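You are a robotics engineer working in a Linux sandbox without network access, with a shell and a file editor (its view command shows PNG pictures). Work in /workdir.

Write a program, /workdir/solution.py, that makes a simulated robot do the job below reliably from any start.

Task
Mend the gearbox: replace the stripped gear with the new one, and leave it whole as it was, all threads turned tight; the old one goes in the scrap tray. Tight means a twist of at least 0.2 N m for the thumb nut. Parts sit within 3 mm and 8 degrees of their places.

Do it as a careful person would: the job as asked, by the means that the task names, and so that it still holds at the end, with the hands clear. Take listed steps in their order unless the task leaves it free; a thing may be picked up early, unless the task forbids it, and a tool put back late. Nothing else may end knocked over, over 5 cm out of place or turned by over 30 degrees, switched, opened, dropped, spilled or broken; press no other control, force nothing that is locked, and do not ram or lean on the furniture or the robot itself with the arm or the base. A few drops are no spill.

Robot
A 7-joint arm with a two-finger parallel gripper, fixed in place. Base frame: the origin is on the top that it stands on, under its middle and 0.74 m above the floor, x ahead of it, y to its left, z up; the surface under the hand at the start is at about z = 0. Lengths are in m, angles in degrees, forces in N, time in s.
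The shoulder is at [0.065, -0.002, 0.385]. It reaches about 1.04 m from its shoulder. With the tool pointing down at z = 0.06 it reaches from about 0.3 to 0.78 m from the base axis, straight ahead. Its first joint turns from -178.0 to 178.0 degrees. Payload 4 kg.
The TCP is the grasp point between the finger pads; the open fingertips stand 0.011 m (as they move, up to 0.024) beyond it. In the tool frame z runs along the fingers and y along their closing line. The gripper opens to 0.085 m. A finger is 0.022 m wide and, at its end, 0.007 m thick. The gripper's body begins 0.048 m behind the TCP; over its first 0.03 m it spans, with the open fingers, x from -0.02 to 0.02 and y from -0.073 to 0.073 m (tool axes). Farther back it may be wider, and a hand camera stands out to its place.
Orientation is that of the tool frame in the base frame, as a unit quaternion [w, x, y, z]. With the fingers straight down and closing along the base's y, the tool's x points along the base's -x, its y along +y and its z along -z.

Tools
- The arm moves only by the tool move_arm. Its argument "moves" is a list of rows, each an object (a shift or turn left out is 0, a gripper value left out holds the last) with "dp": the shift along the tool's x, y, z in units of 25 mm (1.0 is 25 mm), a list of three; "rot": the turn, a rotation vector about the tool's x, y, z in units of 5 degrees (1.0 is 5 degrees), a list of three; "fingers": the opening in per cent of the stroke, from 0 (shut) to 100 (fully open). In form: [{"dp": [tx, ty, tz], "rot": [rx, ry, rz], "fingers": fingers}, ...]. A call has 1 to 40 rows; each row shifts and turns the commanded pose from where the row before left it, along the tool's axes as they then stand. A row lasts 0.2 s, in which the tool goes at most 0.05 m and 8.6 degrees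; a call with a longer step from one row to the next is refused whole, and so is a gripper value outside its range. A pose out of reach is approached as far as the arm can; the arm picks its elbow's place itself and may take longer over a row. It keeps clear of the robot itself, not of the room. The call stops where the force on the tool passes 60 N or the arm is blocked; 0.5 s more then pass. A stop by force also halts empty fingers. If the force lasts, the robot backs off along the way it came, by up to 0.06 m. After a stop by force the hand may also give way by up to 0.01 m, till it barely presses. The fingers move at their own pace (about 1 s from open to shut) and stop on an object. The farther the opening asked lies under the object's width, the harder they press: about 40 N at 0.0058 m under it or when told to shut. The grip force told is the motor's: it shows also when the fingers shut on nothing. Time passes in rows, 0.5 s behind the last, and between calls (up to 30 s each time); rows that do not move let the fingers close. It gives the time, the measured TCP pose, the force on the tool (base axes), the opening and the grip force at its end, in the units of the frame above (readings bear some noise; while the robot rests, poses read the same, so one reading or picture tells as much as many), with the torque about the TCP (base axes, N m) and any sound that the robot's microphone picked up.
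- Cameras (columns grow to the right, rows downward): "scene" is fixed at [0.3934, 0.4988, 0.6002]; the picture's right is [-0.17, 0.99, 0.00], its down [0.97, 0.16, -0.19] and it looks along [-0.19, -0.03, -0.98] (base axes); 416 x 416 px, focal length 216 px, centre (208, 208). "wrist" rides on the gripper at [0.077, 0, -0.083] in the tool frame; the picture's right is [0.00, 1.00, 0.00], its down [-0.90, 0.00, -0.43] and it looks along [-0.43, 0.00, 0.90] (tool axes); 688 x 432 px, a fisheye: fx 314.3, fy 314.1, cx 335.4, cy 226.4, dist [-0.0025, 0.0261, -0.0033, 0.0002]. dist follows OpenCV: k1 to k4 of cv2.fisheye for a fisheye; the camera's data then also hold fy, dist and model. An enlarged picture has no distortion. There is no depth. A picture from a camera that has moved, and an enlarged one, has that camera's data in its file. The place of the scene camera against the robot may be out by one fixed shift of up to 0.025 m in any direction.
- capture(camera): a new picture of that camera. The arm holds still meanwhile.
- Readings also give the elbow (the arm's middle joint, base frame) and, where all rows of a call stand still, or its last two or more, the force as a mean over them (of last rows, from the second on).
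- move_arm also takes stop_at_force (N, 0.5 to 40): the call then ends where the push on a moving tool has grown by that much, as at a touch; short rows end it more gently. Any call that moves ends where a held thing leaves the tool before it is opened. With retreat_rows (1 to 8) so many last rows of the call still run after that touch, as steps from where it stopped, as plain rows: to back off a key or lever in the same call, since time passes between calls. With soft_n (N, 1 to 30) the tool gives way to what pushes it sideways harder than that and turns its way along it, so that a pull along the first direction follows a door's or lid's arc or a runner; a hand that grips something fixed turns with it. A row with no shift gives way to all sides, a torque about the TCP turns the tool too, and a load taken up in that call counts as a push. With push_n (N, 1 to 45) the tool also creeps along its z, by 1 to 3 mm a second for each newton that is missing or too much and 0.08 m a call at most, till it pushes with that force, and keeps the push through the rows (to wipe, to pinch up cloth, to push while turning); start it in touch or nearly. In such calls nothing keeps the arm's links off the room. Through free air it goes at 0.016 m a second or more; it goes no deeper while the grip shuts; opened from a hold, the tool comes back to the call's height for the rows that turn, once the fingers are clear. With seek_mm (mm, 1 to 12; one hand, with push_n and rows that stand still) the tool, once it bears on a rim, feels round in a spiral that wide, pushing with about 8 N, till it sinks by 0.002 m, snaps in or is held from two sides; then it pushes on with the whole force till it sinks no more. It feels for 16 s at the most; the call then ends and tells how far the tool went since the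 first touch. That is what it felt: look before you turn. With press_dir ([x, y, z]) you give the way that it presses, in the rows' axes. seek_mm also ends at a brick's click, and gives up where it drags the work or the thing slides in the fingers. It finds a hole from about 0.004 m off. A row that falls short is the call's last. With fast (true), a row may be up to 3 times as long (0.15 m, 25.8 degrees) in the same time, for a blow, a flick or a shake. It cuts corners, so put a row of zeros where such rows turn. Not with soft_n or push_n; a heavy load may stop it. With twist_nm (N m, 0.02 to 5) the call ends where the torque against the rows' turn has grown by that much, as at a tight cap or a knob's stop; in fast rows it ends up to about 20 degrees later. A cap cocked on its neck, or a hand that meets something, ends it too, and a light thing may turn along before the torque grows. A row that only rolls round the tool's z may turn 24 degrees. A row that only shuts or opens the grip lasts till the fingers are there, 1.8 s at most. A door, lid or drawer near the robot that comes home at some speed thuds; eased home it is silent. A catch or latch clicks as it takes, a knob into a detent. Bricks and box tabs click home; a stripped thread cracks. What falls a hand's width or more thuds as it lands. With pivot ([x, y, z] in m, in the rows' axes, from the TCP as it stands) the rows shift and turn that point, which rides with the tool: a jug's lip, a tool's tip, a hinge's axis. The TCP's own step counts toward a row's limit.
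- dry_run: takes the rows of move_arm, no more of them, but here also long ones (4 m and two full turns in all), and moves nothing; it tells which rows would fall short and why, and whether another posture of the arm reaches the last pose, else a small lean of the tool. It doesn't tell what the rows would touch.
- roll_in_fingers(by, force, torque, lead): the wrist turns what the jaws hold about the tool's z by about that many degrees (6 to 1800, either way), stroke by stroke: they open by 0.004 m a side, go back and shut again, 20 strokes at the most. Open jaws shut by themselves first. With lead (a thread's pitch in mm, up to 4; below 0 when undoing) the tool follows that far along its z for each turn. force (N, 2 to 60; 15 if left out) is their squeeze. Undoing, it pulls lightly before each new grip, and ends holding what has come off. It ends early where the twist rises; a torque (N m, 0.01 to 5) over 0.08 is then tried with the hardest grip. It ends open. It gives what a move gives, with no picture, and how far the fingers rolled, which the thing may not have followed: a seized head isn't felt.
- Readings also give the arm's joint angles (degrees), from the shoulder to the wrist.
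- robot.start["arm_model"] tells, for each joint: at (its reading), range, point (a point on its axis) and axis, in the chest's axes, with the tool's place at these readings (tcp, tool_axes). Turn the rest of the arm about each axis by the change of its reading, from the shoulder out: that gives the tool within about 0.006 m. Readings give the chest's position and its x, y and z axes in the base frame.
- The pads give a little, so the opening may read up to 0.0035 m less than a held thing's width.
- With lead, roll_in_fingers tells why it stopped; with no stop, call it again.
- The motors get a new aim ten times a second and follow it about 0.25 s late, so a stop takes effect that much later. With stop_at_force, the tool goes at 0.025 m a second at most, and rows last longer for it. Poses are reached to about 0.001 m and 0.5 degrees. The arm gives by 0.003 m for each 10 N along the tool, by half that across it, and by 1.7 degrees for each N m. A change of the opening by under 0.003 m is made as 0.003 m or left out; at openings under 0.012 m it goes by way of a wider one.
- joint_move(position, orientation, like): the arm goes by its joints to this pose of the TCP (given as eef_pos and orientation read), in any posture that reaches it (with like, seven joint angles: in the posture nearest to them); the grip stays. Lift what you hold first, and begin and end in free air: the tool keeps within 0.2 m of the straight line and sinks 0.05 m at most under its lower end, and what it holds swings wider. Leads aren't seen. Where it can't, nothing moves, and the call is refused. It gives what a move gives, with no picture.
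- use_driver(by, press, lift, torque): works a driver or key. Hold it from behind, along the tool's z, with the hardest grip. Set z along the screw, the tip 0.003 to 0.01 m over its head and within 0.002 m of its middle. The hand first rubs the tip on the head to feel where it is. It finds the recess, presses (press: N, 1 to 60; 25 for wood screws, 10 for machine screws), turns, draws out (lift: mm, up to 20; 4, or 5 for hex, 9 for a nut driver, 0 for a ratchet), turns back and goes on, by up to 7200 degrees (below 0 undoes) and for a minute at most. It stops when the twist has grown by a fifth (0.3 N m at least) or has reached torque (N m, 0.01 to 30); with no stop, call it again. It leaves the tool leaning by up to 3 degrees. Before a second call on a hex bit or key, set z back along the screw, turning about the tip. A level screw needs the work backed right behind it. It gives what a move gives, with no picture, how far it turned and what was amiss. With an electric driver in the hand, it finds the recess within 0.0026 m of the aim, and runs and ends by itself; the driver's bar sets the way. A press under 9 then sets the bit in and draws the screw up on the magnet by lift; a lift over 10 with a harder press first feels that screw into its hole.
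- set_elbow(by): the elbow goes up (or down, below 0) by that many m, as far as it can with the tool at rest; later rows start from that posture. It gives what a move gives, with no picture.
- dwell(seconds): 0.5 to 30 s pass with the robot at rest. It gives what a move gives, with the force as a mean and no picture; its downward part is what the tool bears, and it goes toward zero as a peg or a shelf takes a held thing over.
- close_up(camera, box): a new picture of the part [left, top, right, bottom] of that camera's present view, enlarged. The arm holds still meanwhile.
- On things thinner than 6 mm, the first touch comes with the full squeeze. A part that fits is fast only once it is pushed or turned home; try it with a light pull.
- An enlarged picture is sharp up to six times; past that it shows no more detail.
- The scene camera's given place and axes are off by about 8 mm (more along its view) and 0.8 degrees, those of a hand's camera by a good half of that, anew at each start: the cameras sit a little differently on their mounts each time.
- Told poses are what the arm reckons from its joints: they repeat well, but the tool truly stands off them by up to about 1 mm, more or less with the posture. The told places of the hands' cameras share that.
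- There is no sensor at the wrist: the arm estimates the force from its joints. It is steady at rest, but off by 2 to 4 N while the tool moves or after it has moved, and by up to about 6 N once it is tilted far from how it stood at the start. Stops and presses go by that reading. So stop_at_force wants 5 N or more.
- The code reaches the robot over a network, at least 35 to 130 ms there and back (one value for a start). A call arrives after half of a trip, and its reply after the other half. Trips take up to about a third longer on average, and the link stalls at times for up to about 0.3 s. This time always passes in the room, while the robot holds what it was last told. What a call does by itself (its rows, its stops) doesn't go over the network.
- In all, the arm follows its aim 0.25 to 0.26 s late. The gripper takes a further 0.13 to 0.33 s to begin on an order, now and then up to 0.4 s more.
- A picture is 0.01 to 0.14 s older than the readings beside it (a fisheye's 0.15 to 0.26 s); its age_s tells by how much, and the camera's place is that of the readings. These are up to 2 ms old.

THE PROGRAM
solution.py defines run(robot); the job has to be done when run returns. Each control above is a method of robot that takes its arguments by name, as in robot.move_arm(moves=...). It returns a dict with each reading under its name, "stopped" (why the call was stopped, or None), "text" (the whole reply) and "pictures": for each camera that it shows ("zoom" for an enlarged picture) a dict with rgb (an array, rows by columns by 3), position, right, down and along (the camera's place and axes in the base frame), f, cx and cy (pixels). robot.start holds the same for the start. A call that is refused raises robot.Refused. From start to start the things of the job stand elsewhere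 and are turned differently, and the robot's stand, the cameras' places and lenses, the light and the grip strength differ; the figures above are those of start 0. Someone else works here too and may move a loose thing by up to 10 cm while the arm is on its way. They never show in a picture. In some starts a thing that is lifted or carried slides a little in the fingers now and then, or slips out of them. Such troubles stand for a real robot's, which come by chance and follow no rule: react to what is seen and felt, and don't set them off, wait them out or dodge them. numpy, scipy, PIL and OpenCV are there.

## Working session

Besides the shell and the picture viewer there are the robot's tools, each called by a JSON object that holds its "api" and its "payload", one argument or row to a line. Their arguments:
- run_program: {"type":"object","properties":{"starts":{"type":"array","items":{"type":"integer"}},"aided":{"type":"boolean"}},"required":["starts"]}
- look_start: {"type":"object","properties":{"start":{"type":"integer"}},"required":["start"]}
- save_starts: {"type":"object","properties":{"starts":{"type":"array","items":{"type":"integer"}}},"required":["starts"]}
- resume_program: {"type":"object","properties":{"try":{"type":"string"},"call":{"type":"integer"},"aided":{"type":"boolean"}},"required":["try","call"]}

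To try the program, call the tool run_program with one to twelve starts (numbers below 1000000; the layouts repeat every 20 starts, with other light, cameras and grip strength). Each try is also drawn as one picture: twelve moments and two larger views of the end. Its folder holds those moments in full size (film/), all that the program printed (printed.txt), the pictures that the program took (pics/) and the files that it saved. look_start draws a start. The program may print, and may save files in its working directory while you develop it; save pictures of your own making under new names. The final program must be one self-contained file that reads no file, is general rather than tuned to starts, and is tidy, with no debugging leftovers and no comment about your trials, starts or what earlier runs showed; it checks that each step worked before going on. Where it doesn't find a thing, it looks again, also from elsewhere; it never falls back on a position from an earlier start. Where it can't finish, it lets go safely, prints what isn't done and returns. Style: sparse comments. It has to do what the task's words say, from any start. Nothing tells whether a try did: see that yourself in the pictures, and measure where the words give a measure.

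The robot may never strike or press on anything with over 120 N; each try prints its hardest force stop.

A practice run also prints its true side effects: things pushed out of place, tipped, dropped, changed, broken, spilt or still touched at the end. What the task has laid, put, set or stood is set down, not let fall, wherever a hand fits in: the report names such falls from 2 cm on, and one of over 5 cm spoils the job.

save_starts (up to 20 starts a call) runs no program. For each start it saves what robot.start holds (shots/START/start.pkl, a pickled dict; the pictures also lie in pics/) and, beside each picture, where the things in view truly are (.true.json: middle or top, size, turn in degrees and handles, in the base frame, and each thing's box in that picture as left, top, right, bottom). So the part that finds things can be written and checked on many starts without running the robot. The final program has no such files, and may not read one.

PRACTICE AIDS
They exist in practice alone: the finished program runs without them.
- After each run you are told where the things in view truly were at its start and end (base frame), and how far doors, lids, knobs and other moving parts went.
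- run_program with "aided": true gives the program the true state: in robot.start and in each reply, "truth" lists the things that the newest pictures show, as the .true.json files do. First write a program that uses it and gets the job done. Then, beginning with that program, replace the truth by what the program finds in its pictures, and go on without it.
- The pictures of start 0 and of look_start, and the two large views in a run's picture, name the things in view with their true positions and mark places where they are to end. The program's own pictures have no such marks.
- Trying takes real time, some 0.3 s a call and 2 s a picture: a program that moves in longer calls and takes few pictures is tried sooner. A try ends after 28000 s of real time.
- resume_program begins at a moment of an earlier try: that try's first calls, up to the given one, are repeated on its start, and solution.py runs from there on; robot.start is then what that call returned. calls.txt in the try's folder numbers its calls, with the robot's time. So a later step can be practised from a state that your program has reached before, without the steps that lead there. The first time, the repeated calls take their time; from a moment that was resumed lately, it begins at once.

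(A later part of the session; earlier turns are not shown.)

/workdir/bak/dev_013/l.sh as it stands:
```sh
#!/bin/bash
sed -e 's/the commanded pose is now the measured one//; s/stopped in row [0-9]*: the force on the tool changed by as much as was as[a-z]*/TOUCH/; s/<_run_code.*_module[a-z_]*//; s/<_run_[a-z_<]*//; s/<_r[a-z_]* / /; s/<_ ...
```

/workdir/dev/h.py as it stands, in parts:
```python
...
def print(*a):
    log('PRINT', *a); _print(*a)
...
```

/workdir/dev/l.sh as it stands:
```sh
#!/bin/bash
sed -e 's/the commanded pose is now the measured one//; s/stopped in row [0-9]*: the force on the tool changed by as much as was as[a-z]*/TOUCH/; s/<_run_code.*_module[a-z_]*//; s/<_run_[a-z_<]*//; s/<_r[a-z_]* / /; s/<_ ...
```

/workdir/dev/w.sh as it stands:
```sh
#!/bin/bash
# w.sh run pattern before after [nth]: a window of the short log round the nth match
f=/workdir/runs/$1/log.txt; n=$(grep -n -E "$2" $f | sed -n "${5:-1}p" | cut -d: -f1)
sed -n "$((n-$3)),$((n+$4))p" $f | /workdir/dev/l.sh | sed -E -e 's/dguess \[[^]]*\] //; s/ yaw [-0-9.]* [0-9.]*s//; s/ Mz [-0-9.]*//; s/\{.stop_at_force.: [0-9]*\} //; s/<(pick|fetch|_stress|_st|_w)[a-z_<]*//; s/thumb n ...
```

```bash
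cd /workdir && dev/w.sh 034_start600 "SEE 21 " 3 42; echo; dev/w.sh 034_start600 "SEE 38 " 3 22
```

```text
travel p [225 512 144] F [0 0 -1] gap 40 q [67 47 -7 85 7 47 -32] 
travel p [223 513 97] F [-0 0 -0] gap 40 q [68 52 -6 86 7 41 -32] 
 SEE 21 confirm black share 0.52 off0 [225 512 -1] tilt 0 0.1s
travel p [225 512 96] F [-1 1 0] gap 40 q [68 52 -6 86 7 41 -32] 
pick p [225 512 51] F [-0 1 0] gap 40 q [68 57 -5 86 8 36 -33] 
grip<close_on p [225 512 52.] F [-0 1 -0] gap 15 q [68 57 -5 86 8 36 -33] 
pull<lift p [225 512 170] F [2 -0 -1] gap 15 q [67 45 -7 84 6 50 -32] 
travel<hover<mount p [301 334 170] F [0 2 -0] gap 15 q [48 33 -8 111 8 35 -16] 
travel<hover<mount p [301 335 161] F [1 0 0] gap 15 q [48 34 -8 111 8 34 -17] 
 SEE 22 inspect black share 0.30 off0 [301 335 112] tilt 5 0.4s
mount p [299 331 143] F [1 1 -0] gap 15 q [48 34 -6 117 9 23 -18] 
descend<mount p [299 332 125] F [1 2 -4] gap 15 q [49 37 -6 118 10 20 -18] TOUCH 
mount {'push_n': 8 'seek_mm': 4} p [300 335 95] F [0 -0 1] gap 15 q [51 42 -4 115 10 19 -19] stopped in row 3: it sank and bears a
descend<mount p [300 335 95.] F [0 0 1] gap 15 q [51 42 -4 115 10 19 -19] TOUCH 
mount {'push_n': 8 'seek_mm': 4} p [301 334 95.] F [-12 2 5] gap 15 q [50 42 -5 116 10 19 -18] ['the tool went since the first tou
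descend<mount p [301 334 94] F [-0 1 -1] gap 15 q [50 42 -5 116 10 19 -18] TOUCH 
PRINT black: the black gear doesn't go home
pull<lift p [300 334 167] F [-0 0 -1] gap 15 q [48 32 -8 114 8 30 -16] 
travel<hover<mount p [299 332 156] F [-0 1 1] gap 15 q [49 33 -7 116 9 26 -17] 
 SEE 23 inspect black share 0.31 off0 [300 334 107] tilt 2 0.4s
mount p [300 333 144.] F [-0 1 0] gap 15 q [49 35 -6 117 9 23 -17] 
descend<mount p [300 333 94] F [-1 1 1] gap 15 q [50 41 -4 118 10 15 -18] TOUCH 
mount {'push_n': 8 'seek_mm': 4} p [300 334 94] F [1 0 0] gap 15 q [52 41 -3 118 10 16 -19] stopped in row 3: it sank and bears ag
descend<mount p [300 334 94] F [1 0 0] gap 15 q [52 41 -3 118 10 15 -19] TOUCH 
mount {'push_n': 8 'seek_mm': 4} p [300 334 94] F [-1 -1 3] gap 15 q [51 42 -3 117 9 16 -18] ['the tool went since the first touch
descend<mount p [300 334 94] F [-0 0 0] gap 15 q [51 42 -3 117 9 16 -18] TOUCH 
PRINT black: the black gear doesn't go home
pull<lift p [300 335 166] F [0 1 -1] gap 15 q [49 32 -6 116 8 27 -17] 
travel<hover<mount p [299 334 157] F [0 0 0] gap 15 q [49 33 -6 116 8 25 -16] 
 SEE 24 inspect black share 0.35 off0 [300 336 106] tilt 1 0.4s
mount p [301 334 146.] F [-0 0 0] gap 15 q [49 34 -6 116 8 24 -17] 
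descend<mount p [300 334 95.] F [-2 -0 0] gap 15 q [51 41 -4 118 9 15 -17] TOUCH 
grip<let_go<mount p [301 334 94] F [1 0 0] gap 31 q [50 42 -4 118 9 15 -17] 
rise<let_go<mount p [301 334 139] F [0 1 -1] gap 31 q [49 35 -6 117 8 23 -16] 
 SEE 25 confirm black share 0.44 off0 [301 335 42] tilt 0 0.5s
travel p [315 534 143] F [0 1 -1] gap 45 q [61 53 -5 72 5 54 -23] 
travel p [316 533 78] F [-0 1 -0] gap 45 q [61 59 -5 73 6 47 -23] 
 SEE 26 confirm blue share 0.63 off0 [316 534 0] tilt 0 0.2s
travel p [316 534 78] F [0 0 -0] gap 45 q [61 59 -5 73 6 47 -23] 
pick p [316 534 33] F [0 1 1] gap 45 q [61 64 -4 72 6 44 -23] 
grip<close_on p [316 534 33] F [0 0 0] gap 22 q [61 64 -4 72 6 44 -23] 
pull<lift p [316 534 152] F [0 0 -2] gap 22 q [61 53 -5 71 5 56 -23] 
travel<hover<mount p [274 307 152.] F [1 0 -0] gap 22 q [50 33 -6 119 7 28 -17] 
travel<hover<mount p [274 307 142.] F [0 0 0] gap 22 q [50 34 -6 119 8 26 -17] 

 SEE 37 confirm nut share 0.60 off0 [362 396 89] tilt 2 0.1s
travel p [139 399 144] F [1 1 0] gap 50 q [79 36 1 113 -1 30 -31] 
travel p [139 399 72] F [0 0 0] gap 50 q [78 45 0 114 -2 19 -31] 
 SEE 38 confirm nut share 0.60 off1 [139 399 0] tilt 1 0.1s
travel p [139 399 72] F [0 0 0] gap 50 q [78 45 0 114 -2 19 -31] 
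pick p [139 399 27] F [1 -0 0] gap 50 q [79 52 1 114 -2 13 -31] 
grip<close_on p [139 399 27] F [1 -0 0] gap 0 q [79 52 1 114 -2 13 -31] 
grip<check_grip<close_on p [139 399 27] F [1 -0 0] gap 38 q [79 52 1 114 -2 13 -31] 
pick p [139 399 72] F [-1 0 -1] gap 38 q [79 45 1 114 -2 19 -31] 
PRINT nut: the fingers missed the thumb nut
 SEE 40 spot nut share 0.62 off0 [58 362 -0] tilt 2 0.8s
travel p [57 362 143] F [0 0 0] gap 49 q [91 33 1 121 0 25 -44] 
travel p [58 362 72] F [0 -1 0] gap 49 q [90 43 0 122 -1 13 -43] 
 SEE 41 confirm nut share 0.60 off1 [57 362 -0] tilt 1 0.8s
travel p [58 362 72] F [0 -1 0] gap 49 q [90 43 0 122 -1 13 -43] 
pick p [57 362 27] F [0 0 1] gap 49 q [90 51 0 122 -1 6 -43] 
grip<close_on p [57 362 27] F [-0 0 -0] gap 26 q [90 51 0 122 -1 6 -43] 
pull<lift p [58 361 145] F [0 0 -1] gap 26 q [91 32 1 122 -1 25 -43] 
travel<hover<mount p [240 274 147] F [-0 0 -1] gap 26 q [52 30 -5 128 8 21 -8] 
 SEE 42 inspect nut share 0.53 off1 [240 275 120] tilt 1 0.3s
mount p [240 273 132] F [0 -0 1] gap 26 q [52 32 -5 128 8 18 -8] 
descend<mount p [240 274 122] F [0 -0 0] gap 26 q [52 34 -4 128 8 17 -8] TOUCH 
grip<screw_on<mount p [240 273 122] F [0 0 -0] gap 35 q [52 34 -4 128 8 17 -8] 
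screw_on<mount p [241 273 122] F [0 -0 -0] gap 35 q [52 34 -5 128 8 17 -8] 
```

```bash
cd /workdir && dev/w.sh 034_start605 "PRINT black" 16 14; echo; grep -n -E "roll_in|PRINT" runs/034_start603/log.txt | dev/l.sh | cut -c1-330
```

```text
travel p [-53 -290 144] F [0 -3 -1] gap 39 q [-113 29 -1 131 1 19 20] 
travel p [-54 -289 97.] F [0 -1 -1] gap 39 q [-112 38 0 132 1 9 20] 
 SEE 20 confirm black share 0.53 off0 [-53 -288 -0] tilt 0 0.1s
travel p [-53 -289 97] F [-0 -1 -1] gap 39 q [-112 37 0 132 1 9 20] 
pick p [-53 -289 52.] F [0 -2 0] gap 39 q [-111 46 0 132 1 1 20] 
grip<close_on p [-53 -289 52] F [0 -2 0] gap 16 q [-111 46 0 132 1 1 20] 
pull<lift p [-53 -289 170] F [1 -3 -0] gap 16 q [-111 25 0 129 0 24 20] 
travel<hover<mount p [125 -499 169] F [0 -1 -0] gap 16 q [-81 41 1 92 -1 46 -6] 
travel<hover<mount p [125 -500 160] F [0 -1 -1] gap 16 q [-81 42 1 92 -1 44 -6] 
 SEE 21 inspect black share 0.32 off0 [125 -499 112] tilt 5 0.5s
mount p [127 -495 142] F [1 -0 -2] gap 16 q [-80 41 2 100 0 33 -7] 
descend<mount p [126 -495 127] F [1 -4 -2] gap 16 q [-80 43 2 100 -1 31 -7] TOUCH 
mount {'push_n': 8 'seek_mm': 4} p [126 -498 95] F [-0 -2 -0] gap 16 q [-81 48 1 98 -1 30 -6] stopped in row 3: it sank and bears 
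descend<mount p [126 -498 95] F [0 -1 -0] gap 16 q [-80 47 2 98 -1 30 -6] TOUCH 
mount {'push_n': 8 'seek_mm': 4} p [126 -497 95] F [2 -1 -0] gap 16 q [-81 47 1 100 -2 27 -5] stopped in row 3: it sank and bears 
descend<mount p [126 -497 95] F [1 -0 -0] gap 16 q [-81 47 1 100 -2 27 -5] TOUCH 
PRINT black: the black gear doesn't go home
pull<lift p [125 -497 166.] F [0 -1 -0] gap 16 q [-80 39 2 98 -2 37 -5] 
travel<hover<mount p [126 -494 157] F [-0 -2 -2] gap 16 q [-79 39 3 100 -1 34 -6] 
 SEE 22 inspect black share 0.35 off0 [125 -495 105] tilt 1 0.4s
mount p [126 -497 145] F [-0 -3 -1] gap 16 q [-79 41 3 100 -1 33 -6] 
descend<mount p [126 -497 94] F [-0 -0 -0] gap 16 q [-79 47 3 101 -2 26 -6] TOUCH 
grip<let_go<mount p [126 -497 94] F [-1 -1 -0] gap 32 q [-79 47 3 101 -2 26 -6] 
rise<let_go<mount p [125 -496 140.] F [1 -1 -0] gap 32 q [-79 42 3 100 -2 32 -6] 
 SEE 23 confirm black share 0.52 off0 [126 -498 42] tilt 0 0.1s
travel p [6 -337 144.] F [0 -2 -0] gap 46 q [-99 31 0 125 -1 22 10] 
travel p [6 -337 78] F [2 -1 -0] gap 46 q [-99 42 0 126 -1 11 11] 
 SEE 24 confirm blue share 0.63 off0 [5 -339 -0] tilt 0 0.1s
travel p [5 -339 78] F [1 -0 -1] gap 46 q [-99 42 0 126 -1 11 11] 
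pick p [6 -340 33] F [-0 -1 -0] gap 46 q [-98 49 0 125 -2 4 10] 

112:PRINT thumb nut: it slipped out of the fingers
173:PRINT bridge: it slipped out of the fingers
185:PRINT bridge: it slipped out of the fingers
398:406 830 roll_in_fingers screw_on<mount<_w {'by': 60, 'force': 40, 'torque': 0.3, 'lead': 1.0} p [125.4 -413.2 116.2] F [0.2, 0.5, -1.2] Mz 0.12 gap 40.3 q [-85 41 -6 111 8 28 29] ['fingers rolled: 60.0', 'strokes: 1']
402:410 843 roll_in_fingers screw_on<mount<_w {'by': 60, 'force': 40, 'torque': 0.3, 'lead': 1.0} p [126. -413.8 116.3] F [-0.4, 0.6, -1.3] Mz 0.12 gap 39.1 q [-85 41 -6 111 8 28 42] ['fingers rolled: 60.0', 'strokes: 1']
405:413 859 roll_in_fingers screw_on<mount<_w {'by': 60, 'force': 40, 'torque': 0.3, 'lead': 1.0} p [126.1 -413.9 115.9] F [-2.0, 2.0, 0.2] Mz 0.0 gap 39.1 q [-102 45 -31 111 41 34 102] the twist at the wrist rose to the torque asked for ['fingers rolled: 1.0', 'strokes: 2']
446:454 998 roll_in_fingers screw_on<mount<_w {'by': 60, 'force': 40, 'torque': 0.3, 'lead': 1.0} p [127.2 -585.4 115.1] F [0.2, 1.3, -1.5] Mz 0.15 gap 39.6 q [-96 59 -26 72 27 55 90] the twist at the wrist rose to the torque asked for ['fingers rolled: 2.0', 'strokes: 2']
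456:PRINT The gearbox is mended.
```

```bash
cd /workdir && sed -n 368,456p runs/034_start603/log.txt | dev/l.sh | sed -e 's/<mount<*[a-z_]*//; s/q \[.*\] *\(stopped\|the twist\)/\1/' | cut -c1-210; sed -n 95,135p runs/034_start603/log.txt | dev/l.sh | cut -c1-150
```

```text
376 722 pick<fetch<_w {'stop_at_force': 12} p [-33. -391. 28.] F [-0.4, 0.6, -0.1] Mz 0.4 gap 49.9 q [-99 52 6 115 -19 14 32] 
377 724 grip<close_on<pick<fetch<_w p [-32.8 -390.9 28.6] F [1.3, 0.4, 0.2] Mz 0.14 gap 26.9 q [-99 51 5 115 -19 13 32] 
378 729 pull<lift<pick<fetch<_w {'stop_at_force': 22} p [-33.2 -391. 145.9] F [-1.3, 0.0, -1.8] Mz -0.25 gap 26.9 q [-94 35 13 115 -15 30 28] 
379 731 travel<hover p [126.7 -413.6 146.4] F [0.2, 0.7, -0.5] Mz 0.03 gap 26.9 q [-71 36 13 111 -14 32 13] 
 SEE 54 inspect thumb nut share 0.49 off1 [127.5 -413.5 119.1] tilt 1 dguess [0.8 0.8 -0.] 0.2s
381 733 mount<_w p [125.6 -414.3 133.5] F [-0.4, 0.5, -0.2] Mz 0.32 gap 26.9 q [-72 38 12 112 -15 30 14] 
382 734 descend {'stop_at_force': 8} p [126.4 -414.7 123.1] F [1.1, 0.7, 0.9] Mz 0.11 gap 26.9 q [-72 39 11 112 -15 29 14] TOUCH 
383 736 grip<screw_on p [125.3 -415. 123.1] F [-0.4, 0.6, 0.9] Mz -0.01 gap 34.8 q [-73 39 11 112 -15 29 15] 
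384 736 screw_on p [125.4 -415.1 123.2] F [-0.6, 0.7, 0.9] Mz -0.01 gap 34.8 q [-73 39 11 112 -15 29 15] 
385 739 wind_up<screw_on p [125.7 -414.1 122.7] F [0.2, 0.9, 0.4] Mz -0.02 gap 34.8 q [-98 43 -25 111 32 33 115] 
386 740 wind_up<screw_on {'stop_at_force': 15} p [127.1 -415.3 122.9] F [-0.2, 0.0, -0.5] Mz -0.08 gap 34.8 q [-98 43 -25 110 32 33 114] 
387 748 screw_on {'twist_nm': 0.25} p [127. -414.4 122.] F [-1.8, 3.0, 2.8] Mz -0.04 gap 26.9 q [-41 57 63 112 -64 56 -87] 
388 754 wind_up<screw_on p [127. -415.8 121.8] F [-0.7, 1.7, -0.6] Mz -0.03 gap 34.3 q [-108 49 -42 110 50 41 99] 
389 754 wind_up<screw_on {'stop_at_force': 15} p [126.5 -413.7 121.2] F [-1.3, 0.9, -1.1] Mz 0.13 gap 34.3 q [-108 48 -42 110 50 41 99] 
390 760 screw_on {'twist_nm': 0.25} p [126.3 -413.9 120.5] F [-0.4, 0.9, 0.3] Mz 0.03 gap 26.9 q [-44 52 56 113 -59 50 -90] 
391 764 wind_up<screw_on p [125.8 -414.3 120.2] F [1.2, 1.0, -1.4] Mz -0.04 gap 35.3 q [-112 52 -48 110 56 45 94] 
392 765 wind_up<screw_on {'stop_at_force': 15} p [127.4 -414. 120.8] F [-0.9, 0.6, -1.0] Mz 0.06 gap 35.3 q [-112 52 -48 110 55 45 95] 
393 770 screw_on {'twist_nm': 0.25} p [126.5 -413.9 119.8] F [-3.7, 0.7, 0.1] Mz 0.1 gap 26.9 q [-47 50 52 113 -56 47 -93] 
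394 775 wind_up<screw_on p [127.4 -415.3 119.8] F [-1.1, 0.4, -0.6] Mz 0.06 gap 34.8 q [-113 53 -51 110 58 47 93] 
395 776 wind_up<screw_on {'stop_at_force': 15} p [126.6 -413.5 119.8] F [0.0, 1.0, -1.0] Mz 0.0 gap 34.8 q [-113 53 -51 110 58 47 92] 
396 782 screw_on {'twist_nm': 0.25} p [125.9 -413.6 118.8] F [0.0, 2.1, -0.2] Mz 0.12 gap 26.9 q [-47 50 52 113 -56 46 -93] 
397 787 wind_up<screw_on p [125.8 -414.6 119.] F [0.4, 1.0, -0.4] Mz 0.05 gap 35.3 q [-113 53 -51 110 58 47 92] 
398 792 screw_on {'twist_nm': 0.25} p [126. -413.7 118.1] F [1.6, 3.4, 3.1] Mz 0.01 gap 26.9 q [-47 50 52 113 -57 46 -92] 
399 797 wind_up<screw_on p [126.2 -413.6 116.9] F [-0.7, 0.2, -0.7] Mz 0.12 gap 35.5 q [-113 53 -51 110 59 47 92] 
400 798 wind_up<screw_on {'stop_at_force': 15} p [126.1 -414.8 119.3] F [-0.5, 0.1, -0.3] Mz -0.04 gap 35.5 q [-113 53 -51 110 58 47 92] 
401 806 screw_on {'twist_nm': 0.25} p [126.6 -414.3 118.2] F [0.1, 3.9, -0.2] Mz -0.04 gap 26.9 q [-47 50 51 113 -56 46 -92] 
402 811 wind_up<screw_on p [126.7 -415.2 117.5] F [0.8, 0.0, -0.8] Mz 0.18 gap 35.5 q [-113 53 -50 110 59 46 92] 
403 816 screw_on {'twist_nm': 0.25} p [126.8 -414.3 117.2] F [-0.4, 2.3, -0.1] Mz 0.15 gap 26.9 q [-47 50 52 113 -57 46 -93] 
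404 821 wind_up<screw_on p [126.5 -414.8 116.7] F [-0.4, 0.6, -0.3] Mz -0.04 gap 35.3 q [-113 53 -51 110 59 46 92] 
405 824 screw_on {'twist_nm': 0.25} p [125.2 -414.3 116.4] F [-0.3, 1.6, -0.5] Mz 0.09 gap 26.9 stopped in row 5: the torque grew by the amount asked; the commanded p 
406 830 roll_in_fingers screw_on {'by': 60, 'force': 40, 'torque': 0.3, 'lead': 1.0} p [125.4 -413.2 116.2] F [0.2, 0.5, -1.2] Mz 0.12 gap 40.3 q [-85 41 -6 111 8 28 29] ['fingers rolled: 60.0', 'strokes: 1']
407 832 wind_up<screw_on p [125.4 -413. 116.4] F [0.4, 1.1, -0.8] Mz 0.09 gap 34.3 q [-107 48 -40 110 49 39 100] 
408 833 wind_up<screw_on {'stop_at_force': 15} p [126.7 -414.6 116.6] F [-0.9, 0.9, -0.6] Mz -0.02 gap 34.3 q [-107 48 -39 110 49 39 99] 
409 835 screw_on {'twist_nm': 0.25} p [125.7 -414.2 116.5] F [-0.9, 1.1, -1.1] Mz 0.01 gap 26.9 stopped in row 4: the torque grew by the amount asked; the commanded p 
410 843 roll_in_fingers screw_on {'by': 60, 'force': 40, 'torque': 0.3, 'lead': 1.0} p [126. -413.8 116.3] F [-0.4, 0.6, -1.3] Mz 0.12 gap 39.1 q [-85 41 -6 111 8 28 42] ['fingers rolled: 60.0', 'strokes: 1']
411 846 wind_up<screw_on p [126.4 -413.8 116.2] F [-0.8, 0.6, -1.9] Mz 0.04 gap 34.3 q [-103 46 -33 110 42 35 106] 
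412 847 screw_on {'twist_nm': 0.25} p [126. -414. 115.9] F [0.7, -0.4, -0.1] Mz -0.28 gap 26.9 stopped in row 3: the torque grew by the amount asked; the commanded p 
413 859 roll_in_fingers screw_on {'by': 60, 'force': 40, 'torque': 0.3, 'lead': 1.0} p [126.1 -413.9 115.9] F [-2.0, 2.0, 0.2] Mz 0.0 gap 39.1 the twist at the wrist rose to the torque asked for ['fingers rolle
414 860 grip<screw_on p [126.1 -414. 116.] F [-2.0, 2.0, 0.3] Mz 0.01 gap 39.1 q [-102 45 -31 111 41 34 102] 
415 862 rise<screw_on p [126. -414.3 161.8] F [0.1, 0.7, -0.5] Mz -0.07 gap 39.1 q [-105 40 -36 109 36 41 106] 
 SEE 55 confirm thumb nut share 0.62 off1 [127.1 -413.4 90.2] tilt 2 dguess [0.5 1.2 1.2] 0.1s
417 867 travel<pick<fetch<_w p [6.9 -671.1 144.2] F [-0.3, 1.7, 0.5] Mz -0.1 gap 50.4 q [-94 64 1 46 -1 69 5] 
418 868 travel<pick<fetch<_w p [7.3 -670.7 71.8] F [0.0, 0.8, 0.1] Mz 0.13 gap 50.4 q [-94 69 1 48 -1 62 5] 
 SEE 56 confirm thumb nut share 0.58 off1 [6.9 -671. 1.] tilt 1 dguess [-0.5 0.2 1.] 0.1s
420 869 travel<pick<fetch<_w p [6.4 -670.6 73.5] F [-0.7, 0.7, 0.8] Mz 0.06 gap 50.4 q [-94 69 1 48 -1 62 5] 
421 872 pick<fetch<_w {'stop_at_force': 12} p [7.3 -670.6 28.6] F [-0.4, 0.8, -0.7] Mz 0.05 gap 50.4 q [-93 73 2 47 -1 58 5] 
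422 873 grip<close_on<pick<fetch<_w p [6.9 -670.4 28.7] F [-1.1, 0.7, -0.5] Mz 0.08 gap 26.9 q [-93 73 1 47 -1 58 5] 
423 879 pull<lift<pick<fetch<_w {'stop_at_force': 22} p [6.8 -670.8 146.] F [-0.1, 0.7, -1.4] Mz -0.2 gap 26.9 q [-93 64 2 46 -2 69 5] 
424 881 travel<hover p [127.2 -586.5 147.7] F [-0.5, 0.0, -1.0] Mz 0.18 gap 26.9 q [-83 52 0 72 0 55 0] 
 SEE 57 inspect thumb nut share 0.51 off1 [128. -586.9 120.7] tilt 1 dguess [0.8 0. 0.7] 0.3s
426 882 mount<_w p [126.1 -585.7 132.4] F [-0.4, 0.8, -0.6] Mz 0.15 gap 26.9 q [-83 53 0 73 0 52 0] 
427 884 descend {'stop_at_force': 8} p [126.7 -586.6 123.1] F [-1.0, 0.2, -0.1] Mz 0.12 gap 26.9 q [-83 54 0 73 0 51 0] TOUCH 
428 885 grip<screw_on p [126.6 -586.1 122.9] F [0.2, 1.1, 0.4] Mz 0.09 gap 34.8 q [-83 54 0 73 0 51 0] 
429 886 screw_on p [126.4 -586.5 122.] F [0.0, 0.7, 0.5] Mz 0.18 gap 34.8 q [-83 55 0 73 0 52 0] 
430 889 wind_up<screw_on p [126.3 -586.2 122.9] F [1.1, 1.2, -1.9] Mz -0.17 gap 34.8 q [-106 65 -49 72 50 64 114] 
431 895 screw_on {'twist_nm': 0.25} p [126.6 -585.6 122.2] F [-0.1, 2.1, 0.0] Mz 0.02 gap 26.9 stopped in row 10: the torque grew by the amount asked; the commanded 
432 898 wind_up<screw_on p [125.8 -586.3 121.6] F [-1.0, 1.3, -1.2] Mz 0.23 gap 35.3 q [-109 69 -59 72 59 69 109] 
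433 899 wind_up<screw_on {'stop_at_force': 15} p [127.5 -585.5 122.9] F [-0.6, 0.6, 0.1] Mz 0.17 gap 35.3 q [-108 69 -59 72 59 69 109] 
434 905 screw_on {'twist_nm': 0.25} p [126. -585.4 121.8] F [-3.7, 4.0, 1.8] Mz 0.07 gap 26.9 q [-57 65 56 75 -54 67 -110] 
435 911 wind_up<screw_on p [127.5 -586.8 122.2] F [-0.3, 1.4, -0.4] Mz 0.01 gap 34.8 q [-107 67 -53 72 54 66 111] 
436 911 wind_up<screw_on {'stop_at_force': 15} p [127.4 -586. 119.9] F [0.2, 0.5, 0.0] Mz 0.22 gap 34.8 q [-106 67 -53 72 54 65 111] 
437 917 screw_on {'twist_nm': 0.25} p [126.4 -585.7 119.] F [-3.3, 1.2, 0.1] Mz 0.03 gap 26.9 q [-59 63 49 75 -49 63 -113] 
438 923 wind_up<screw_on p [126.8 -586.2 119.4] F [-0.3, 1.8, -0.1] Mz 0.22 gap 35.3 q [-107 67 -54 72 55 66 111] 
439 923 wind_up<screw_on {'stop_at_force': 15} p [127.7 -585.7 120.] F [-1.2, 1.3, -0.8] Mz 0.14 gap 35.3 q [-107 67 -54 72 55 66 110] 
440 929 screw_on {'twist_nm': 0.25} p [126.1 -585.5 119.2] F [-2.8, 3.9, 0.3] Mz 0.28 gap 26.9 q [-56 67 61 75 -59 70 -108] 
441 935 wind_up<screw_on p [127.5 -586.1 119.] F [-0.2, 1.0, -1.2] Mz 0.15 gap 34.3 q [-107 68 -54 72 55 66 111] 
442 940 screw_on {'twist_nm': 0.25} p [126.3 -586.1 118.1] F [-3.4, 5.3, -0.2] Mz 0.07 gap 26.9 q [-56 67 61 75 -59 70 -108] 
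443 946 wind_up<screw_on p [127.2 -586.8 117.4] F [-0.1, 0.6, -0.6] Mz 0.14 gap 35.3 q [-107 68 -54 72 55 66 111] 
444 947 wind_up<screw_on {'stop_at_force': 15} p [127.4 -585.9 119.5] F [-0.1, 0.6, 0.0] Mz 0.07 gap 35.3 q [-107 67 -54 72 55 66 111] 
445 953 screw_on {'twist_nm': 0.25} p [126.3 -585.7 118.3] F [-2.6, 3.3, 2.6] Mz 0.04 gap 26.9 q [-55 68 62 74 -60 71 -108] 
446 959 wind_up<screw_on p [127. -586.1 117.3] F [0.1, 0.9, -0.5] Mz 0.14 gap 35.5 q [-108 70 -59 72 60 69 109] 
447 965 screw_on {'twist_nm': 0.25} p [126.5 -585.8 117.3] F [-3.8, 3.0, 1.0] Mz 0.07 gap 26.9 q [-57 65 56 75 -55 67 -110] 
448 970 wind_up<screw_on p [127.6 -586.1 116.4] F [0.3, 2.2, -1.1] Mz 0.01 gap 35.5 q [-107 68 -54 72 55 66 111] 
449 971 wind_up<screw_on {'stop_at_force': 15} p [126.4 -586.4 116.7] F [0.0, 0.7, -0.9] Mz 0.08 gap 35.5 q [-107 68 -54 71 55 67 111] 
450 977 screw_on {'twist_nm': 0.25} p [126.9 -586.7 116.7] F [0.7, 4.2, 0.6] Mz 0.25 gap 26.9 q [-56 68 61 74 -59 70 -108] 
451 982 wind_up<screw_on p [125.8 -587.4 116.3] F [0.5, 1.1, -0.1] Mz 0.11 gap 35.3 q [-105 65 -48 72 49 63 113] 
452 983 wind_up<screw_on {'stop_at_force': 15} p [127.8 -586.3 116.4] F [1.0, 0.7, 0.3] Mz 0.22 gap 35.3 q [-105 65 -48 72 49 63 114] 
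453 985 screw_on {'twist_nm': 0.25} p [127.4 -585.1 115.2] F [-1.5, 2.5, 0.2] Mz -0.02 gap 26.9 stopped in row 5: the torque grew by the amount asked; the commanded p 
454 998 roll_in_fingers screw_on {'by': 60, 'force': 40, 'torque': 0.3, 'lead': 1.0} p [127.2 -585.4 115.1] F [0.2, 1.3, -1.5] Mz 0.15 gap 39.6 the twist at the wrist rose to the torque asked for ['fingers roll
455 998 grip<screw_on p [127.3 -585.4 115.1] F [0.1, 1.3, -1.5] Mz 0.15 gap 39.6 q [-96 59 -26 72 27 55 90] 
456 1000 rise<screw_on p [127.6 -585.6 160.1] F [0.2, 1.0, -0.6] Mz -0.05 gap 39.6 q [-96 55 -27 71 25 60 91] 
 SEE 58 confirm thumb nut share 0.57 off1 [127.5 -586.2 90.] tilt 2 dguess [0.5 0.5 1.] 0.1s
458 1001 rise<travel<overlook<search<scrapped<_w p [127.9 -585.3 199.5] F [-0.6, 1.2, -1.2] Mz 0.13 gap 39.6 q [-97 52 -28 69 24 64 92] 
459 1005 travel<overlook<search<scrapped<_w p [127. -500.5 370.] F [-0.4, 1.5, -1.8] Mz -0.02 gap 85.2 q [-85 28 -4 75 2 76 -1] 
 SEE 60 spot scrap tray share 0.63 off0 [176.5 -231.2 -2.3] tilt 0 dguess [-1.6 19.1 -2.3] 0.5s
462 1008 travel<overlook<search<scrapped<_w p [126.9 -500.6 370.2] F [-0.4, 1.4, -1.8] Mz -0.03 gap 85.2 q [-85 28 -4 75 2 76 -1] 
 SEE 62 spot stripped gear share 0.32 off10 [127.4 -462. 34.8] tilt 2 dguess [1.6 -92.1 34.8] 2.3s
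 SEE 63 spot stripped gear share 0.66 off0 [176.6 -231.5 3.1] tilt 0 dguess [-1.5 4.1 3.1] 1.0s
PRINT The gearbox is mended.
102 235 unscrew<pick<fetch<_w p [126.4 -586.3 119.9] F [0.0, 0.4, -7.9] Mz 0.03 gap 26.9 q [-106 66 -51 72 52 65 112] 
103 241 wind_up<unscrew<pick<fetch<_w p [126.7 -586.1 123.5] F [0.6, 0.8, -0.7] Mz 0.01 gap 35.5 q [-57 65 56 75 -54 67 -110] 
104 242 wind_up<unscrew<pick<fetch<_w {'stop_at_force': 15} p [126.8 -587.1 120.8] F [1.2, 0.6, 0.0] Mz -0.11 gap 35.5 q [-58 65 56 74 -54 68 -110] 
105 247 unscrew<pick<fetch<_w p [126.3 -586.6 121.2] F [-1.9, 4.3, 1.8] Mz -0.03 gap 26.9 q [-107 67 -55 72 55 67 111] 
106 249 unscrew<pick<fetch<_w p [126.3 -586.6 121.2] F [-2.9, -0.3, -7.3] Mz -0.03 gap 26.9 q [-107 67 -54 72 55 67 111] 
107 249 unscrew<pick<fetch<_w p [126.3 -586.6 121.2] F [-2.9, -0.2, -7.3] Mz -0.02 gap 26.9 q [-107 67 -54 72 55 67 111] 
108 256 wind_up<unscrew<pick<fetch<_w p [126.9 -587.3 124.7] F [0.7, 0.9, 0.9] Mz 0.14 gap 35.3 q [-56 66 59 74 -57 70 -109] 
109 256 wind_up<unscrew<pick<fetch<_w {'stop_at_force': 15} p [127.6 -585.8 121.] F [-1.0, 0.3, 0.4] Mz 0.17 gap 35.3 q [-56 66 59 75 -57 69 -109] 
110 262 unscrew<pick<fetch<_w p [126.2 -586.8 122.3] F [-3.0, 2.8, 1.6] Mz -0.04 gap 26.9 q [-108 68 -56 72 56 67 110] 
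111 263 unscrew<pick<fetch<_w p [126.2 -586.8 122.3] F [-3.3, -0.8, -6.9] Mz 0.01 gap 26.9 q [-108 68 -56 72 56 67 110] 
112 264 unscrew<pick<fetch<_w p [126.2 -586.8 122.3] F [-3.4, -0.9, -6.8] Mz 0.01 gap 26.9 q [-108 68 -56 72 56 67 110] 
113 270 wind_up<unscrew<pick<fetch<_w p [127.1 -586.3 125.8] F [-0.4, 1.0, 0.1] Mz 0.05 gap 35.5 q [-58 63 53 75 -52 66 -111] 
114 271 wind_up<unscrew<pick<fetch<_w {'stop_at_force': 15} p [127.2 -586.5 121.3] F [-0.5, 0.5, 0.5] Mz 0.11 gap 35.5 q [-59 64 52 74 -51 66 -112] 
115 276 unscrew<pick<fetch<_w p [126.6 -586.9 121.8] F [-2.4, 1.6, 1.3] Mz 0.07 gap 26.9 q [-106 65 -50 72 50 64 114] 
116 278 unscrew<pick<fetch<_w p [126.6 -587. 124.6] F [-2.2, 0.1, -0.1] Mz -0.08 gap 26.9 q [-106 65 -50 71 50 64 114] 
117 278 grip<close_on<unscrew<pick<fetch<_w p [126.6 -587. 124.6] F [-2.2, 0.2, 0.1] Mz -0.09 gap 26.9 q [-106 65 -50 71 50 64 114] 
118 280 pull<lift<pick<fetch<_w {'stop_at_force': 22} p [127.2 -586.9 146.5] F [1.0, 0.9, -0.2] Mz -0.15 gap 0.0 q [-106 63 -50 71 48 66 114] stopped 
PRINT thumb nut: it slipped out of the fingers
119 282 grip<_w p [127.2 -586.9 146.4] F [1.1, 0.8, 0.0] Mz -0.14 gap 38.9 q [-106 63 -50 71 49 66 114] 
120 283 rise<travel<overlook<search<pick<fetch<_w p [127.1 -586.8 200.4] F [-0.2, 1.6, -0.2] Mz -0.11 gap 38.9 q [-106 59 -52 68 45 72 117] 
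121 288 travel<overlook<search<pick<fetch<_w p [127. -500.9 369.7] F [-0.9, -0.5, -0.7] Mz 0.07 gap 85.2 q [-104 16 -28 100 13 43 -11] 
122 289 set_elbow raise_elbow<overlook<search<pick<fetch<_w {'by': 0.3} p [126.9 -500.9 369.4] F [-0.9, -0.7, -0.7] Mz 0.07 gap 85.2 q [-104 16 -28 10
 SEE 16 spot thumb nut share 0.64 off0 [235.5 -659.9 14.8] tilt 179 dguess [-0.9 0. 14.8] 0.7s
125 294 travel<pick<fetch<_w p [222.9 -666.1 143.5] F [0.3, 0.7, 0.5] Mz 0.15 gap 49.9 q [-86 78 -15 18 -3 91 -67] 
126 295 travel<pick<fetch<_w p [223.1 -665.8 69.] F [0.5, -0.4, 0.4] Mz 0.16 gap 49.9 q [-86 83 -14 20 -3 84 -65] 
 SEE 17 confirm thumb nut share 0.58 off1 [234.4 -659. 18.] tilt 179 dguess [-1.1 0.9 0.8] 0.7s
128 297 rise<travel<pick<fetch<_w p [223.8 -665.7 144.4] F [-0.1, 0.6, 0.2] Mz 0.2 gap 49.9 q [-86 78 -14 19 -4 90 -67] 
129 299 travel<pick<fetch<_w p [206.2 -666.4 143.7] F [-0.6, 1.1, 0.6] Mz 0.04 gap 49.9 q [-79 66 -5 42 5 71 -89] 
130 300 travel<pick<fetch<_w p [205.3 -666. 143.4] F [-2.4, 0.9, -0.2] Mz 0.08 gap 49.9 q [-97 80 -23 25 -13 86 -71] 
131 302 travel<pick<fetch<_w p [205.9 -666.7 64.1] F [-0.7, 0.5, 1.4] Mz 0.01 gap 49.9 q [-96 87 -22 22 -13 83 -68] 
132 303 set_elbow raise_elbow<pick<fetch<_w {'by': 0.3} p [206. -666.6 64.1] F [-0.2, 1.1, 0.6] Mz 0.1 gap 49.9 q [-94 86 -9 22 -26 84 -66] ['out of r
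133 306 pick<fetch<_w {'stop_at_force': 12} p [228.2 -660.8 27.1] F [-0.9, -0.2, 1.0] Mz 0.23 gap 49.9 q [-93 89 -10 23 -26 80 -65] 
134 307 grip<close_on<pick<fetch<_w p [228.2 -660.9 27.3] F [-1.5, 0.0, 1.5] Mz 0.15 gap 26.9 q [-93 89 -10 23 -26 80 -65] 
135 308 pull<pick<fetch<_w {'stop_at_force': 22} p [228.2 -660.6 35.1] F [0.7, -0.6, 0.4] Mz -0.02 gap 26.9 q [-93 88 -10 25 -26 80 -65] 
136 310 pull<pick<fetch<_w {'stop_at_force': 22} p [206.1 -666.6 65.] F [-0.8, 0.3, -0.3] Mz -0.04 gap 26.9 q [-94 86 -9 22 -26 84 -66] 
137 314 pull<lift<pick<fetch<_w {'stop_at_force': 22} p [205.5 -667.3 144.7] F [-0.6, 0.3, -0.3] Mz 0.06 gap 26.9 q [-95 79 -9 25 -26 88 -69] 
138 314 rise<travel<hover<park<fetch<_w p [205.5 -666.8 151.5] F [-0.5, 0.7, 0.4] Mz 0.05 gap 26.9 q [-95 78 -9 25 -26 88 -69] 
139 316 travel<hover<park<fetch<_w p [205.6 -667. 151.2] F [0.2, 0.3, -0.1] Mz 0.04 gap 26.9 q [-75 65 8 42 -8 72 -83] 
140 320 travel<hover<park<fetch<_w p [-5.7 -658.3 150.9] F [-0.3, 0.0, -1.2] Mz 0.19 gap 26.9 q [-101 63 -16 50 15 68 43] 
141 321 set_elbow raise_elbow<travel<hover<park<fetch<_w {'by': 0.3} p [-5.7 -658.4 151.1] F [0.1, 0.0, -0.2] Mz 0.06 gap 26.9 q [-98 62 -6 50 5 67 48
142 324 travel<hover<park<fetch<_w p [-6.2 -657.8 151.3] F [-1.8, 1.0, -2.1] Mz 0.37 gap 26.9 q [-152 90 -65 84 -9 22 107] 
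```

```bash
cd /workdir && cp solution.py bak/solution_034h.py && mkdir -p bak/dev_034 && cp dev/p*.py bak/dev_034/ && cat > solution.py <<'EOF'
import numpy as np
def show(tag, o):
    print(tag, np.round(o['eef_pos'], 4), o['moment'], o['opening'], (o['stopped'] or '')[:60], [l for l in o['text'].split('\n') if 'rolled' in l or 'strokes' in l])
def nuts(robot):
    o = robot.capture(camera='scene'); 
    o2 = robot.capture(camera='wrist')
    for t in (o2.get('truth') or []):
        if 'nut' in t['name'] or 'bridge' in t['name']: print('   ', {k: t[k] for k in t if k not in ('box', 'size', 'handles')})
def run(robot):
    nuts(robot)
    for tq in (0.2, 0.3, 0.45):
        o = robot.roll_in_fingers(by=60, force=40, torque=tq, lead=1.0); show(tq, o); nuts(robot)
EOF
sed -n 450,457p runs/034_start603/calls.txt | cut -c1-200
```

```text
450 976.9 s move_arm
451 982.2 s move_arm
452 983.0 s move_arm
453 985.2 s move_arm
454 997.7 s roll_in_fingers
455 998.5 s move_arm
456 1000.3 s move_arm
457 1000.4 s close_up
```

{"api": "resume_program", "payload": {
  "try": "034_start603",
  "call": 454,
  "aided": true
}}

```text
start 603: the program ran to its end; ended at 1038 s after 11 calls; force stops 0; side effects: none; picture: runs/035_start603/film.png
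truly, at the start (base frame, m): new gear middle [0.292, -0.745, 0.025], turned -80.0 degrees; black gear middle [0.126, -0.5, 0.064], turned -90.0 degrees; blue gear middle [0.126, -0.54, 0.061], turned -87.0 degrees; encoder disc middle [0.126, -0.54, 0.077], turned -90.0 degrees; bearing bridge middle [0.126, -0.5, 0.093], turned -90.0 degrees; thumb nut middle [0.126, -0.414, 0.097], turned -90.0 degrees; thumb nut middle [0.126, -0.586, 0.097], turned -90.0 degrees; stripped gear middle [0.126, -0.46, 0.059], turned -90.0 degrees; scrap top [0.176, -0.23, 0.004], turned -90.0 degrees; leaflet middle [0.403, -0.416, 0.133], turned -82.0 degrees; scrap tray middle [0.176, -0.23, 0.014], turned -90.0 degrees
truly, at the end (base frame, m): new gear middle [0.126, -0.46, 0.059], turned -40.0 degrees; black gear middle [0.126, -0.5, 0.064], turned -90.0 degrees; blue gear middle [0.126, -0.54, 0.061], turned -86.0 degrees; encoder disc middle [0.126, -0.54, 0.077], turned -90.0 degrees; bearing bridge middle [0.126, -0.5, 0.092], turned -90.0 degrees; thumb nut middle [0.126, -0.414, 0.097], turned -98.0 degrees; thumb nut middle [0.126, -0.586, 0.097], turned -28.0 degrees; stripped gear middle [0.176, -0.231, 0.029], turned -90.0 degrees; scrap top [0.176, -0.23, 0.004], turned -90.0 degrees; leaflet middle [0.403, -0.416, 0.133], turned -82.0 degrees; scrap tray middle [0.176, -0.23, 0.014], turned -90.0 degrees
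    {'name': 'bearing bridge', 'centre': [0.126, -0.5, 0.092], 'yaw': -90.0, 'tilt': 0, 'foot_top_z': [0.085, 0.1]}
    {'name': 'thumb nut', 'centre': [0.126, -0.414, 0.097], 'yaw': -98.0, 'tilt': 0, 'foot_top_z': [0.089, 0.106]}
    {'name': 'thumb nut', 'centre': [0.126, -0.586, 0.097], 'yaw': -24.0, 'tilt': 0, 'foot_top_z': [0.089, 0.106]}
0.2 [ 0.1275 -0.5854  0.115 ] [-0.5, -0.19, 0.06] 0.0403 the twist at the wrist rose to the torque asked for ['fingers rolled: 1.0', 'strokes: 2']
    {'name': 'bearing bridge', 'centre': [0.126, -0.5, 0.092], 'yaw': -90.0, 'tilt': 0, 'foot_top_z': [0.085, 0.1]}
    {'name': 'thumb nut', 'centre': [0.126, -0.414, 0.097], 'yaw': -98.0, 'tilt': 0, 'foot_top_z': [0.089, 0.106]}
    {'name': 'thumb nut', 'centre': [0.126, -0.586, 0.097], 'yaw': -24.0, 'tilt': 0, 'foot_top_z': [0.089, 0.106]}
0.3 [ 0.1275 -0.586   0.115 ] [-0.38, -0.36, -0.01] 0.0403 the twist at the wrist rose to the torque asked for ['fingers rolled: 52.0', 'strokes: 2']
    {'name': 'bearing bridge', 'centre': [0.126, -0.5, 0.092], 'yaw': -90.0, 'tilt': 0, 'foot_top_z': [0.085, 0.1]}
    {'name': 'thumb nut', 'centre': [0.126, -0.414, 0.097], 'yaw': -98.0, 'tilt': 0, 'foot_top_z': [0.089, 0.106]}
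    {'name': 'thumb nut', 'centre': [0.126, -0.586, 0.097], 'yaw': -26.0, 'tilt': 0, 'foot_top_z': [0.089, 0.106]}
0.45 [ 0.1274 -0.5861  0.1148] [-0.53, -0.35, 0.22] 0.0396  ['fingers rolled: 60.0', 'strokes: 1']
    {'name': 'bearing bridge', 'centre': [0.126, -0.5, 0.092], 'yaw': -90.0, 'tilt': 0, 'foot_top_z': [0.085, 0.1]}
    {'name': 'thumb nut', 'centre': [0.126, -0.414, 0.097], 'yaw': -98.0, 'tilt': 0, 'foot_top_z': [0.089, 0.106]}
    {'name': 'thumb nut', 'centre': [0.126, -0.586, 0.097], 'yaw': -28.0, 'tilt': 0, 'foot_top_z': [0.089, 0.106]}
```

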